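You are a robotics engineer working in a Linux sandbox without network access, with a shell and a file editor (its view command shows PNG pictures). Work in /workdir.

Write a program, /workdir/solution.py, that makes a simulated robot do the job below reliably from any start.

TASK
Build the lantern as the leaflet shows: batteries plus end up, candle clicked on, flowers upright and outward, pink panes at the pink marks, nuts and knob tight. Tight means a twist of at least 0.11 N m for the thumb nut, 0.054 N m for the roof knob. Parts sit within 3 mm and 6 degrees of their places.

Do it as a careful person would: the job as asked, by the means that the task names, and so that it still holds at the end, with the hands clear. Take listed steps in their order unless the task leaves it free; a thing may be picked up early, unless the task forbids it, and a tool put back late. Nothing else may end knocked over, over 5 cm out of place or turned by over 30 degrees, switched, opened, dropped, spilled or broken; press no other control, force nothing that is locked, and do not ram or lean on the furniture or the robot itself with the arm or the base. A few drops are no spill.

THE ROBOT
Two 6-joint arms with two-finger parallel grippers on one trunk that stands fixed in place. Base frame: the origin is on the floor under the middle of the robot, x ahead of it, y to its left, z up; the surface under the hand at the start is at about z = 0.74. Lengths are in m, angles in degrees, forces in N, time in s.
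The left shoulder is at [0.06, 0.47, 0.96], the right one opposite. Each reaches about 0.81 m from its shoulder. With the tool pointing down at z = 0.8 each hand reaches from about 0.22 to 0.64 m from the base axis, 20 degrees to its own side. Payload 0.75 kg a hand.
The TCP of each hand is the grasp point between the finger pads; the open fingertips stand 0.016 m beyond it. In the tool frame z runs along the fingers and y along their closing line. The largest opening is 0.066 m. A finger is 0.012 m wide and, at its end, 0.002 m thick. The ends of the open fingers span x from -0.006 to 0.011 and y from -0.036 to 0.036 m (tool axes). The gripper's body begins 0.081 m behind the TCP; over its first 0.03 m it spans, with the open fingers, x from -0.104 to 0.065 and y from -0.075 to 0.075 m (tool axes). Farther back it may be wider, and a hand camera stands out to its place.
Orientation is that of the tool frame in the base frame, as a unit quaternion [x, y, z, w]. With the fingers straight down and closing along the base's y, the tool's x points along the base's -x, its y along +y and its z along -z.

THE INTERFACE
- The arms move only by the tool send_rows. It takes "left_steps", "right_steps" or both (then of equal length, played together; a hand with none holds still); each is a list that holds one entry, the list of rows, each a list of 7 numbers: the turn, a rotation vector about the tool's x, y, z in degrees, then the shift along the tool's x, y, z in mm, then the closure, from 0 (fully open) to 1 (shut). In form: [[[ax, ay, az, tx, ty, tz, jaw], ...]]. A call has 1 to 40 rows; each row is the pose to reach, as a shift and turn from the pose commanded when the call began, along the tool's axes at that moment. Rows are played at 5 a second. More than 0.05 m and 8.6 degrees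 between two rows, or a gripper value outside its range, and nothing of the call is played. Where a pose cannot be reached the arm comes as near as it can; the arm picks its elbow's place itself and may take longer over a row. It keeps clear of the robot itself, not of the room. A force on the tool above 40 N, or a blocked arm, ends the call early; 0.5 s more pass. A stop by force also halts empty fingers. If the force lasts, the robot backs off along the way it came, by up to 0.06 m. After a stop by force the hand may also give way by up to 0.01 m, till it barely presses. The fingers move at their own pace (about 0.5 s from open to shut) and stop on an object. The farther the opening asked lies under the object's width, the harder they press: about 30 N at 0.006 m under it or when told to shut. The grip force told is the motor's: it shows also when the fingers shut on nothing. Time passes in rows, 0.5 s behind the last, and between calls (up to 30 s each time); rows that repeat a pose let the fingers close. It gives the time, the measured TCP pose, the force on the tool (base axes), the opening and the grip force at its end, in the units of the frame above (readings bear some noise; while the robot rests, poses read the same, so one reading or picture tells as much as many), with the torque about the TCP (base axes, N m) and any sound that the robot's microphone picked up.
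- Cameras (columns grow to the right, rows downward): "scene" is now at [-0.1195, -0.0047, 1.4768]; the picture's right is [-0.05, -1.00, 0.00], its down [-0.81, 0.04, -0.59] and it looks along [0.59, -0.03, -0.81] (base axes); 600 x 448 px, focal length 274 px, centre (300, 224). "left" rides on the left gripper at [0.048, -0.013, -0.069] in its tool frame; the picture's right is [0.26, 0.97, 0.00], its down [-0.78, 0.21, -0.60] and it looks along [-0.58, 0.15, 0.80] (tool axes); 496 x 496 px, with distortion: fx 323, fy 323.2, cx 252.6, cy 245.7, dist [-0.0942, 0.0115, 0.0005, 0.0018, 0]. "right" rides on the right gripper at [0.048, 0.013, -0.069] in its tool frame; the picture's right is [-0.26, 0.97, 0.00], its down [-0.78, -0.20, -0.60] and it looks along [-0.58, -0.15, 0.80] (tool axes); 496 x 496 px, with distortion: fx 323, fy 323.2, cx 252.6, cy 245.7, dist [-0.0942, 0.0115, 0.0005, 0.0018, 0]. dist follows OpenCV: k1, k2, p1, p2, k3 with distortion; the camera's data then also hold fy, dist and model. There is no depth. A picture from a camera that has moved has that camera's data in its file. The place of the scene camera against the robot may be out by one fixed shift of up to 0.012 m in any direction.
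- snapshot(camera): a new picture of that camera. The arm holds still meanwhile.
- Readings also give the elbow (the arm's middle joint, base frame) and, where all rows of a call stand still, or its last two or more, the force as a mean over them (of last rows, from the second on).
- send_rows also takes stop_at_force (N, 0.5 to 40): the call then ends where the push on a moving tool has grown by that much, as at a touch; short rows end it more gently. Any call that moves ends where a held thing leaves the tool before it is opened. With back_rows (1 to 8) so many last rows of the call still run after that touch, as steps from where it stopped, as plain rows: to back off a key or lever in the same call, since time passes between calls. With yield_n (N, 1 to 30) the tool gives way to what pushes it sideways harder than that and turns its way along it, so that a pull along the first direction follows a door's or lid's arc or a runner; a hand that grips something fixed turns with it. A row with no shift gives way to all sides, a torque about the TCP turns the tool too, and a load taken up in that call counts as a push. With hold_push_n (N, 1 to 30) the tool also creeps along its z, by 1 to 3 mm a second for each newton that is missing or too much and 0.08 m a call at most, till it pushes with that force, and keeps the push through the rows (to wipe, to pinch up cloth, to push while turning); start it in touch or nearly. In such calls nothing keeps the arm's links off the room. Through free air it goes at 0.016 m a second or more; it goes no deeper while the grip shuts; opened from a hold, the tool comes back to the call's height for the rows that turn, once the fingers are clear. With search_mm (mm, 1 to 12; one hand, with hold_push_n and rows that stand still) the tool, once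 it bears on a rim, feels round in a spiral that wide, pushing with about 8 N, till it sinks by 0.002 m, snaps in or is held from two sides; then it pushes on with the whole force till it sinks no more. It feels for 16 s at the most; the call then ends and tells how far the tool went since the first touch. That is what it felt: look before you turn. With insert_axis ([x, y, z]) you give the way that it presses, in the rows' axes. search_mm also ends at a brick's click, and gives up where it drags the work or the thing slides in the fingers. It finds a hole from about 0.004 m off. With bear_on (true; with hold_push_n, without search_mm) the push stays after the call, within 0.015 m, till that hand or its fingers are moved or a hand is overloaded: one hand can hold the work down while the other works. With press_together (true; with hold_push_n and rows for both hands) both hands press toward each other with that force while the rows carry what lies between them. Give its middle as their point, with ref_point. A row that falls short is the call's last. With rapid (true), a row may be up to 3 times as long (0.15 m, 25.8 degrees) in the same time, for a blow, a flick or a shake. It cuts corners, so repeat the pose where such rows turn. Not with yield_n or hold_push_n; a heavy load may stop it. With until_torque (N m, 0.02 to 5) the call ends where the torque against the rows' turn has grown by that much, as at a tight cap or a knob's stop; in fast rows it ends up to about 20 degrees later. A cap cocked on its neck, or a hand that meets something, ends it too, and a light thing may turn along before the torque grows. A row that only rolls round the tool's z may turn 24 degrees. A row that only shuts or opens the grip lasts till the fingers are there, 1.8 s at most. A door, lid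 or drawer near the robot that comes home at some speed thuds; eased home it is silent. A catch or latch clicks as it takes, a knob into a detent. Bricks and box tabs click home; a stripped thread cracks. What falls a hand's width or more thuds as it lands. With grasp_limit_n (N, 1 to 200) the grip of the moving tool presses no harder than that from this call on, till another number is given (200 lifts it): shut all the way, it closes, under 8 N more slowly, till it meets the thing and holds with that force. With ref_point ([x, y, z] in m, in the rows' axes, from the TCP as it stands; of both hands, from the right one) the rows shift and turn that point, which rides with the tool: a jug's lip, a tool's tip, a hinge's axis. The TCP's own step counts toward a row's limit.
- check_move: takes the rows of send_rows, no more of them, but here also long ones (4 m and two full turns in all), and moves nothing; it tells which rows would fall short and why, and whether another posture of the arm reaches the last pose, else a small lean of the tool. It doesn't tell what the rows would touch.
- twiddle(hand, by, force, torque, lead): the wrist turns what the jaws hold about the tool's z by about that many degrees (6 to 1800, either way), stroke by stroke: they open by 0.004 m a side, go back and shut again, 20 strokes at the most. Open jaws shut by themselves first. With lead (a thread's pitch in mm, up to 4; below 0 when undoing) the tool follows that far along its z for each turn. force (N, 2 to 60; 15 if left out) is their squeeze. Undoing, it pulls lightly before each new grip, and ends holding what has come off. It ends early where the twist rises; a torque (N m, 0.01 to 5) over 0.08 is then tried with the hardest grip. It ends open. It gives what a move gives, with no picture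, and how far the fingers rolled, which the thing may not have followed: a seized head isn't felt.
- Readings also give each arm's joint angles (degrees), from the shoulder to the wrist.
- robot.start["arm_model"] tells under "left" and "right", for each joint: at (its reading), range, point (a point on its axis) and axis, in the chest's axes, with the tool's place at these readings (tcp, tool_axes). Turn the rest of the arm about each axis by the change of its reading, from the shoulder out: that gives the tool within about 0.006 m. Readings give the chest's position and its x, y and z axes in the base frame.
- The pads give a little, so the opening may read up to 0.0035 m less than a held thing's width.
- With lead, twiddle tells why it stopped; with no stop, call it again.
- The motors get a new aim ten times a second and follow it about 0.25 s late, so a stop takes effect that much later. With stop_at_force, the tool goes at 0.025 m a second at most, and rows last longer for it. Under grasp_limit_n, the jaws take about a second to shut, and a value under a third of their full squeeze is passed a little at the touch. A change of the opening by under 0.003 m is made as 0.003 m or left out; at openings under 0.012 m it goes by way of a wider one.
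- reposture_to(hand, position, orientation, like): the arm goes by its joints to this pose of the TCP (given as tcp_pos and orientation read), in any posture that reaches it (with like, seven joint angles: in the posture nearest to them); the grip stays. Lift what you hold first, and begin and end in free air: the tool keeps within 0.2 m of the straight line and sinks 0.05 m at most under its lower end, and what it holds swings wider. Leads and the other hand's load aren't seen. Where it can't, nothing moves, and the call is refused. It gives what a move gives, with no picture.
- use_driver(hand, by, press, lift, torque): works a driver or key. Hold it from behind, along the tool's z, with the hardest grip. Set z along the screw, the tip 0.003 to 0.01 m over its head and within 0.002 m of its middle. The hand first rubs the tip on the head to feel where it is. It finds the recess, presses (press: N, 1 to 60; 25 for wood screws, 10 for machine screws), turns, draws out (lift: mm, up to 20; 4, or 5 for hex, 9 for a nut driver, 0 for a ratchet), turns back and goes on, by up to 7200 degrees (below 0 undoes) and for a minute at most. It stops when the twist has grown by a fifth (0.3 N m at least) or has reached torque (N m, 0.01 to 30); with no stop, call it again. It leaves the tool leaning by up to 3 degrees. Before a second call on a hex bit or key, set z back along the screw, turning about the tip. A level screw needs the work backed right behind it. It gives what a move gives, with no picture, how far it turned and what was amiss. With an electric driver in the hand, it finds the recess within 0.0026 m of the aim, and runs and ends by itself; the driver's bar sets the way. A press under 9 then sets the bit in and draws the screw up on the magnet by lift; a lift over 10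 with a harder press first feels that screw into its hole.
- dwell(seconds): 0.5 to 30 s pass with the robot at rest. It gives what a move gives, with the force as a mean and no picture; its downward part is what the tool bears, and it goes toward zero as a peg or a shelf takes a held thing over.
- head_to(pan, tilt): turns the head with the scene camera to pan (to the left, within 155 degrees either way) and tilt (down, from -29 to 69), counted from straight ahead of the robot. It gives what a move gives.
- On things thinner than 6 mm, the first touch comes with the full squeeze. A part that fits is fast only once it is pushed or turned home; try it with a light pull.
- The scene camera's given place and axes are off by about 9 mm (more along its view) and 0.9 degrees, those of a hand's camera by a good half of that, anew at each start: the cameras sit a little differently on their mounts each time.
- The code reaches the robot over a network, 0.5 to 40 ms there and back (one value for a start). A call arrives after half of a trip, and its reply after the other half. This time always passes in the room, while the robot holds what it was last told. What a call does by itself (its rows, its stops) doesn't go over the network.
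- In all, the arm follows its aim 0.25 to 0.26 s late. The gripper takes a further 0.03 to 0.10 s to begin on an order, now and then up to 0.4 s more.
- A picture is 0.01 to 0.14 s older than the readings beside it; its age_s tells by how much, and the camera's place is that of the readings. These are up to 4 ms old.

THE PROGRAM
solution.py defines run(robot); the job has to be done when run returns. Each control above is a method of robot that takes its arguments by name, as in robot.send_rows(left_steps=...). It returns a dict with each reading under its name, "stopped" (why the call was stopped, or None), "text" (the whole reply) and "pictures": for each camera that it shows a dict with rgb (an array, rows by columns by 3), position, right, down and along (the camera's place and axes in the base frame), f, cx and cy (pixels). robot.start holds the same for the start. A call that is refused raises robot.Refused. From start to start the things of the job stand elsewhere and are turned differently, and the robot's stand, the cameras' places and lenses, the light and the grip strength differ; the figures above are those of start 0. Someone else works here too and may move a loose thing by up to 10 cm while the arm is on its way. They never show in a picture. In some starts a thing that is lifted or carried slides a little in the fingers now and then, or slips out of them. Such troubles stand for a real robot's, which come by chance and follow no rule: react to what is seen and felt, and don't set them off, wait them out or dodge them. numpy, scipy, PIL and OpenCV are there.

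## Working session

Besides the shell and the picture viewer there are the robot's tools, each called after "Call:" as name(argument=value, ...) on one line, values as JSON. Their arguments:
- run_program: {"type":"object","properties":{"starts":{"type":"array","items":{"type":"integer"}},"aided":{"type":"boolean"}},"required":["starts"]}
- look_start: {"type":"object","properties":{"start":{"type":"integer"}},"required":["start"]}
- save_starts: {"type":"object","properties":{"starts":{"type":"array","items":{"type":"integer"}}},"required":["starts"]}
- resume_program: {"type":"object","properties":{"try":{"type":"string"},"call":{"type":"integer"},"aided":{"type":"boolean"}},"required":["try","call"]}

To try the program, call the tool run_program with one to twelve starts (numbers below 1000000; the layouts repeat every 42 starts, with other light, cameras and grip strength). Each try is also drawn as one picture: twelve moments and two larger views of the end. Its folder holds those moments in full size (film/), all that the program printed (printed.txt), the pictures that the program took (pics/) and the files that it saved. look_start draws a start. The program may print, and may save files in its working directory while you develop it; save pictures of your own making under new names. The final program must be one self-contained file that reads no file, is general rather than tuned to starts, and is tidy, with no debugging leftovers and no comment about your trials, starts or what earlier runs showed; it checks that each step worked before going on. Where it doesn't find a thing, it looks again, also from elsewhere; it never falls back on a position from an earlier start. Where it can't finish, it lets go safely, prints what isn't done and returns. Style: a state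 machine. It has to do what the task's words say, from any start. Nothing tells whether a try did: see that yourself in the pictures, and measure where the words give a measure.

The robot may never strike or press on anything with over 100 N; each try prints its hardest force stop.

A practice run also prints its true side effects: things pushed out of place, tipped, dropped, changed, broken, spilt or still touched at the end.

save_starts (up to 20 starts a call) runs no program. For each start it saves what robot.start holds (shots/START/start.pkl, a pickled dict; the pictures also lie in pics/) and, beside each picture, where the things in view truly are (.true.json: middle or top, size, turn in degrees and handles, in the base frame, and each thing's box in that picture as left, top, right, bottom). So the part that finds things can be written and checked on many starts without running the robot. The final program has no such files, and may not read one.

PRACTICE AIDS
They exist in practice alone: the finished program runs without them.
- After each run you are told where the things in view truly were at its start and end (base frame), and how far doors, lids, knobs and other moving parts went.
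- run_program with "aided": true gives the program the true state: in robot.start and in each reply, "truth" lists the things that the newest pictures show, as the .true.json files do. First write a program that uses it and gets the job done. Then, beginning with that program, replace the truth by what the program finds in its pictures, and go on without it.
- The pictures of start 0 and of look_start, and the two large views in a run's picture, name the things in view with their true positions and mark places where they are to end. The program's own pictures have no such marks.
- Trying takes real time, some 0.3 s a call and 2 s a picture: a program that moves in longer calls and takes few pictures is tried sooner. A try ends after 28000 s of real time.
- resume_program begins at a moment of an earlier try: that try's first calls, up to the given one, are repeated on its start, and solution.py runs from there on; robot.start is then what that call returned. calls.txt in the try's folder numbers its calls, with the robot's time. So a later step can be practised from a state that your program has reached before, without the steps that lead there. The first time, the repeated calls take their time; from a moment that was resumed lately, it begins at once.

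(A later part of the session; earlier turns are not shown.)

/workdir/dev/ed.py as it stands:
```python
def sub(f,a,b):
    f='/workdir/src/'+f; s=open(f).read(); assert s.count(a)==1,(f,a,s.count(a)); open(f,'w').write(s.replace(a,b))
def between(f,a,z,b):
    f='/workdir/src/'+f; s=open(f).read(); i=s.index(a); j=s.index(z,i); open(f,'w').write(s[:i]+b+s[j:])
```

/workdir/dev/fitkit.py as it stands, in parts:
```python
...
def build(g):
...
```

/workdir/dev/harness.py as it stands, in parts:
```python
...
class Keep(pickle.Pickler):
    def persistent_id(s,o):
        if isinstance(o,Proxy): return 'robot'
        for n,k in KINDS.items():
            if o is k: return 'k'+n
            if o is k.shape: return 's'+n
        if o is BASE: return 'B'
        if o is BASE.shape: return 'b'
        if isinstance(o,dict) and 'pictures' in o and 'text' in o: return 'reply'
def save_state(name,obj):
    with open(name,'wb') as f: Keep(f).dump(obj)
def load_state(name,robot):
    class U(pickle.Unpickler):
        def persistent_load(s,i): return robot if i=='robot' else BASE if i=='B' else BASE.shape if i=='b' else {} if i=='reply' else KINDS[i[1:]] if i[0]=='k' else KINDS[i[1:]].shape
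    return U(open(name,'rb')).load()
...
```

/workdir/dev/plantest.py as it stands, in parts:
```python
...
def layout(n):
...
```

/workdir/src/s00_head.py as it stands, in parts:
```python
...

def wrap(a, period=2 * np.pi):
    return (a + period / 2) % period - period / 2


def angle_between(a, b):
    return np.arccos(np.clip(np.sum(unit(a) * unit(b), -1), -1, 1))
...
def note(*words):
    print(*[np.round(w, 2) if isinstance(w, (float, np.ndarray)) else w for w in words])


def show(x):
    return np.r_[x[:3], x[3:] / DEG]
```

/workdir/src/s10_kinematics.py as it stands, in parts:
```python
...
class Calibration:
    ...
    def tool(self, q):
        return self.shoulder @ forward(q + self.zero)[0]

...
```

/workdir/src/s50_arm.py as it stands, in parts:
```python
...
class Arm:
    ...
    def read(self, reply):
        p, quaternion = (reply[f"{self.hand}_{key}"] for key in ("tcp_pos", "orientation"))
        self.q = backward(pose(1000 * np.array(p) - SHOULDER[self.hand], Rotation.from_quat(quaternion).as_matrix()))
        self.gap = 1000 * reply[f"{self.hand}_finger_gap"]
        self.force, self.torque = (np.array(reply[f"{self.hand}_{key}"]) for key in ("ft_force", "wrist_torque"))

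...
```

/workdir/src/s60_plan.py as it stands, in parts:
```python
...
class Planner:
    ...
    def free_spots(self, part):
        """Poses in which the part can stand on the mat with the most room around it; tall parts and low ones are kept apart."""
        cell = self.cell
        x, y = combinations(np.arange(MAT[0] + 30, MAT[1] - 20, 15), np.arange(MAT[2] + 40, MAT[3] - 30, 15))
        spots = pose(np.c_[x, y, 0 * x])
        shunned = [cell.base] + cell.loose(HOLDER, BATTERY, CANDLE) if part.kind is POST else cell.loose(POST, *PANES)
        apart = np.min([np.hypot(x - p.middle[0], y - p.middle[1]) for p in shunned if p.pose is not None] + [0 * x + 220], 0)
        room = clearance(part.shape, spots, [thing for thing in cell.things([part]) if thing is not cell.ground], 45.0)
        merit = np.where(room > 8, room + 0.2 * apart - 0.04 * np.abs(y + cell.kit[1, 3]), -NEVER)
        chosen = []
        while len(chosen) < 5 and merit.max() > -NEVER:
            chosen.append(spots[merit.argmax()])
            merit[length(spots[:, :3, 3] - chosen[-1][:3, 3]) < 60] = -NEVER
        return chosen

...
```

```bash
cd /workdir/dev; cat > build.py <<'E'
"""Builds the single-file program from src."""
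import ast,glob,re,sys,builtins
out=[]
for f in sorted(glob.glob('/workdir/src/s*.py')):
    s=open(f).read()
    s=s.split('# DEBUG')[0]
    lines=[l for l in s.split('\n') if not re.match(r'from s\d\d_',l) and not re.match(r'\s*note\(',l) and 'import traceback' not in l and 'self.chain = ' not in l]
    out.append('\n'.join(lines).strip('\n'))
text='\n\n\n'.join(out)+'\n'
tree=ast.parse(text)
assert 'note(' not in text and 'show(' not in text
defined=set(dir(builtins))
for n in ast.walk(tree):
    if isinstance(n,(ast.FunctionDef,ast.ClassDef)): defined.add(n.name)
    elif isinstance(n,ast.Name) and isinstance(n.ctx,ast.Store): defined.add(n.id)
    elif isinstance(n,ast.arg): defined.add(n.arg)
    elif isinstance(n,ast.alias): defined.add((n.asname or n.name).split('.')[0])
    elif isinstance(n,ast.ExceptHandler) and n.name: defined.add(n.name)
print('undefined',{n.id for n in ast.walk(tree) if isinstance(n,ast.Name)}-defined)
names=[n.name for n in ast.walk(tree) if isinstance(n,(ast.FunctionDef,ast.ClassDef))]+[t.id for n in tree.body if isinstance(n,ast.Assign) for t in ast.walk(n.targets[0]) if isinstance(t,ast.Name)]
print('unused',[n for n in names if len(re.findall(r'\b'+n+r'\b',text))<2])
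attrs={n.attr for n in ast.walk(tree) if isinstance(n,ast.Attribute) and isinstance(n.ctx,ast.Store)}
print('unread attrs',[a for a in attrs if not any(isinstance(n,ast.Attribute) and isinstance(n.ctx,ast.Load) and n.attr==a for n in ast.walk(tree))])
for fn in ast.walk(tree):
    if isinstance(fn,ast.FunctionDef):
        st={n.id for n in ast.walk(fn) if isinstance(n,ast.Name) and isinstance(n.ctx,ast.Store)}|{a.arg for a in fn.args.args}; ld={n.id for n in ast.walk(fn) if isinstance(n,ast.Name) and isinstance(n.ctx,ast.Load)}
        if st-ld-{'_','self'}: print('unused local',fn.name,st-ld-{'_','self'})
print(len(text.split('\n')),'lines; longest',max(map(len,text.split('\n'))),'; over 140:',sum(len(l)>140 for l in text.split('\n')))
open(sys.argv[1] if sys.argv[1:] else '/workdir/dev/built.py','w').write(text)
E
python build.py; python -c "
import built
print(built.Builder)"; cat > t.py <<'E'
from plantest import *
b=layout(12); c=b.cell
for a in c.arms: print(a.tool.round(2))
E
python t.py; cat ../solution.py; cat ../src/s10_kinematics.py
```

```text
undefined set()
unused ['wrap']
unread attrs []
2647 lines; longest 160 ; over 140: 9
<class 'built.Builder'>
leaflet 0.61 [204.28  56.     0.26  -0.01  -0.2   -1.54]
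[[  -0.87    0.14    0.46 -125.05]
 [   0.12    0.99   -0.07  428.55]
 [  -0.47    0.     -0.88  392.91]
 [   0.      0.      0.      1.  ]]
[[  -0.87   -0.14    0.46 -125.05]
 [  -0.12    0.99    0.07 -428.55]
 [  -0.47    0.     -0.88  392.91]
 [   0.      0.      0.      1.  ]]
import sys; sys.path.insert(0, '/workdir/dev')
from harness import *
def run(robot):
    dev_run(robot, resume=None, until=None)
from s00_head import *


# ---------------------------------------------------------------- kinematics and its calibration

SHOULDER = {"left": np.array([60.0, 470, 960]), "right": np.array([60.0, -470, 960])}
UPPER_ARM, FOREARM, HAND = np.array([59.55, 0, 300]), 300.0, 199.8
FLANGE_TO_TOOL = np.array([[0, 0, 1.0], [0, 1, 0], [-1, 0, 0]])
JOINT_LOW = np.array([-120, -95, 12, -166, 12, -166]) * DEG
JOINT_HIGH = np.array([120, 66, 165, 166, 119, 166]) * DEG


def forward(q):
    """Tool pose in the shoulder's frame, and a point on and the axis of each joint."""
    q = np.asarray(q)
    R1 = rot_z(q[..., 0])
    R3 = R1 @ rot_y(q[..., 1] + q[..., 2] - np.pi / 2)
    R4 = R3 @ rot_x(q[..., 3])
    R6 = R4 @ rot_y(q[..., 4]) @ rot_x(q[..., 5])
    elbow = R1 @ rot_y(q[..., 1]) @ UPPER_ARM
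    wrist = elbow + FOREARM * R3[..., 0]
    points = np.stack([0 * elbow, 0 * elbow, elbow, wrist, wrist, wrist], -2)
    axes = np.stack([R1[..., 2], R1[..., 1], R1[..., 1], R3[..., 0], R4[..., 1], R6[..., 0]], -2)
    return pose(wrist + HAND * R6[..., 0], R6 @ FLANGE_TO_TOOL), points, axes


def backward(T):
    """Joint angles for tool poses in the shoulder's frame, with the wrist bent down; NaN out of reach."""
    R6 = T[..., :3, :3] @ FLANGE_TO_TOOL.T
    wrist = T[..., :3, 3] - HAND * R6[..., 0]
    upper, slant = length(UPPER_ARM), np.arctan2(UPPER_ARM[0], UPPER_ARM[2])
    c = (length(wrist) ** 2 - upper ** 2 - FOREARM ** 2) / (2 * upper * FOREARM)
    bend = np.arccos(np.where(np.abs(c) <= 1, c, np.nan))
    q1 = np.arctan2(wrist[..., 1], wrist[..., 0])
    q2 = np.arctan2(length(wrist[..., :2]), wrist[..., 2]) - np.arctan2(FOREARM * np.sin(bend), upper + FOREARM * c) - slant
    M = np.swapaxes(rot_z(q1) @ rot_y(q2 + bend + slant - np.pi / 2), -1, -2) @ R6
    return np.stack([q1, q2, bend + slant, np.arctan2(M[..., 1, 0], -M[..., 2, 0]),
                     np.arccos(np.clip(M[..., 0, 0], -1, 1)), np.arctan2(M[..., 0, 1], M[..., 0, 2])], -1)


def joint_room(q):
    """By what angle the hand may turn before a joint, or the arm's length, is at its end; negative beyond that."""
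    stretch = 3.0 * (0.996 - np.cos((q[..., 2] - 0.196) / 2))
    return np.nan_to_num(np.minimum(np.minimum(q - JOINT_LOW, JOINT_HIGH - q).min(-1), stretch), nan=-9)


def camera_mount(hand):
    side = 1 if hand == "left" else -1
    axes = np.array([[side * 0.2563, 0.9666, 0], [-0.7757, side * 0.2052, -0.5967], [-0.5766, side * 0.153, 0.8025]])
    u, _, vt = np.linalg.svd(axes.T)
    return pose([47.8, -side * 12.7, -69.3], u @ vt)


class Calibration:
    """Where an arm and its camera truly are for given joint readings.

    Its 18 unknowns are the shoulder's pose, the joints' zeros and the camera's place on the tool.
    """

    DOUBT = np.r_[15, 15, 3, np.array([0.6, 0.6, 1, 1.3, 0.7, 0.4, 3.5, 1.6, 2.2]) * DEG, 4.5, 3.5, 5, np.full(3, 0.35 * DEG)]

    def __init__(self, hand, kit):
        self.shoulder, self.zero, self.mount = inverse(kit) @ pose(SHOULDER[hand]), np.zeros(6), camera_mount(hand)

    def adjust(self, x):
        self.shoulder, self.zero, self.mount = nudged(self.shoulder, x[:6]), self.zero + x[6:12], nudged(self.mount, x[12:])

    def tool(self, q):
        return self.shoulder @ forward(q + self.zero)[0]

    def joints(self, T):
        return backward(inverse(self.shoulder) @ T) - self.zero

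    def camera(self, q):
        return self.tool(q) @ self.mount

    def forearm(self, q):
        """The pose of the elbow, with x along the forearm."""
        _, points, axes = forward(q + self.zero)
        along, across = axes[..., 3, :], axes[..., 2, :]
        return self.shoulder @ pose(points[..., 2, :], np.stack([along, across, np.cross(along, across)], -1))

    def skeleton(self, q):
        """Shoulder, elbow, wrist and the root of the fingers."""
        T, points, _ = forward(q + self.zero)
        line = np.concatenate([points[..., 1:4, :], (T[..., :3, 3] - 90 * T[..., :3, 2])[..., None, :]], -2)
        return apply(self.shoulder, line)

    def by_joints(self, q, point):
        """How the joints nudge the hand about a point."""
        _, points, axes = forward(q + self.zero)
        points, axes = apply(self.shoulder, points), axes @ self.shoulder[:3, :3].T
        return np.c_[np.cross(axes, point - points), axes].T

    def slopes(self, q):
        """How the unknowns nudge the camera."""
        eye = self.camera(q)[:3, 3]
        return np.c_[lever(eye - self.shoulder[:3, 3]), self.by_joints(q, eye), turned(self.tool(q)[:3, :3])]
```

```bash
cd /workdir/dev; cat > t.py <<'E'
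from ed import *
sub('s00_head.py','''def wrap(a, period=2 * np.pi):
    return (a + period / 2) % period - period / 2


''','')
sub('s60_plan.py','room + 0.2 * apart - 0.04','0.6 * room + 0.22 * apart - 0.04')
E
python t.py; python - <<'E'
s=open('/workdir/dev/harness.py').read()
s=s.replace("        if o is BASE: return 'B'\n","        if o is BASE: return 'B'\n        if o is STAND: return 'T'\n        if o is STAND.shape: return 't'\n")
s=s.replace("return robot if i=='robot' else BASE if","return robot if i=='robot' else STAND if i=='T' else STAND.shape if i=='t' else BASE if")
open('/workdir/dev/harness.py','w').write(s)
E
(python plantest.py 2 12 30 | grep -v leaflet) > /tmp/a.txt & (python plantest.py 38 39 41 | grep -v leaflet) > /tmp/b.txt; wait; cat /tmp/a.txt /tmp/b.txt; df -h /workdir | tail -1; du -sh /workdir/runs
```

```text
2 lder:6.6Rh tery:7.0Rh post:Ls[-160,-125,60] tery:2.7L ndle:5.8Rh post:1.1L post:2.5L post:0.6L post:1.1L pane:6.5Rh pane:0.6R pane:2.0R pane:0.5R rame:1.0L  nut:2.4R  nut:1.6R roof:0.4L 11s
12 lder:3.2R post:Ls[-115,205,60] tery:1.5L pane:Rh tery:R(4)s[-175,-260,24] pane:h tery:6.1Rh ndle:1.2R post:1.0L post:2.5L post:0.6L post:1.1L pane:6.5Rh pane:0.6R pane:2.0R pane:0.6R rame:1.0L  nut:2.2L  nut:1.9R roof:0.4L 10s
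30 lder:6.6Rh tery:2.8R post:Ls[-175,-95,60] tery:3.6L ndle:2.8R post:0.9L post:2.5L post:0.6L post:1.1L pane:6.5Rh pane:0.6R pane:2.0R pane:0.5R rame:1.0L  nut:2.3R  nut:1.9R roof:0.4L 9s
38 lder:4.1L tery:1.6L post:Ls[-25,175,60] tery:5.6L ndle:1.3R post:2.0L post:7.1Lh post:0.7L post:1.8L pane:8.0Rh pane:1.2R pane:3.7R pane:1.0R rame:1.3L  nut:2.8R  nut:2.3R roof:0.5L 8s
39 lder:3.3R tery:1.0R post:Ls[-25,175,60] tery:1.7L ndle:1.2R post:0.9L post:2.5L post:0.6L post:1.1L pane:6.5Rh pane:0.6R pane:2.0R pane:0.5R rame:1.0L  nut:2.2L  nut:1.4R roof:0.4L 8s
41 lder:5.8Rp(5) tery:3.1L post:Ls[-175,130,60] post:Ls[-175,190,60] tery:4.7L ndle:1.3R post:2.4L post:1.2R post:0.8L post:3.2L pane:14.1Rhh pane:0.6R pane:1.7R pane:0.7R rame:2.3L  nut:2.2R  nut:1.5R roof:0.7L 7s
/dev/vda        252G  4.7G   77G   6% /
3.0G	/workdir/runs
```

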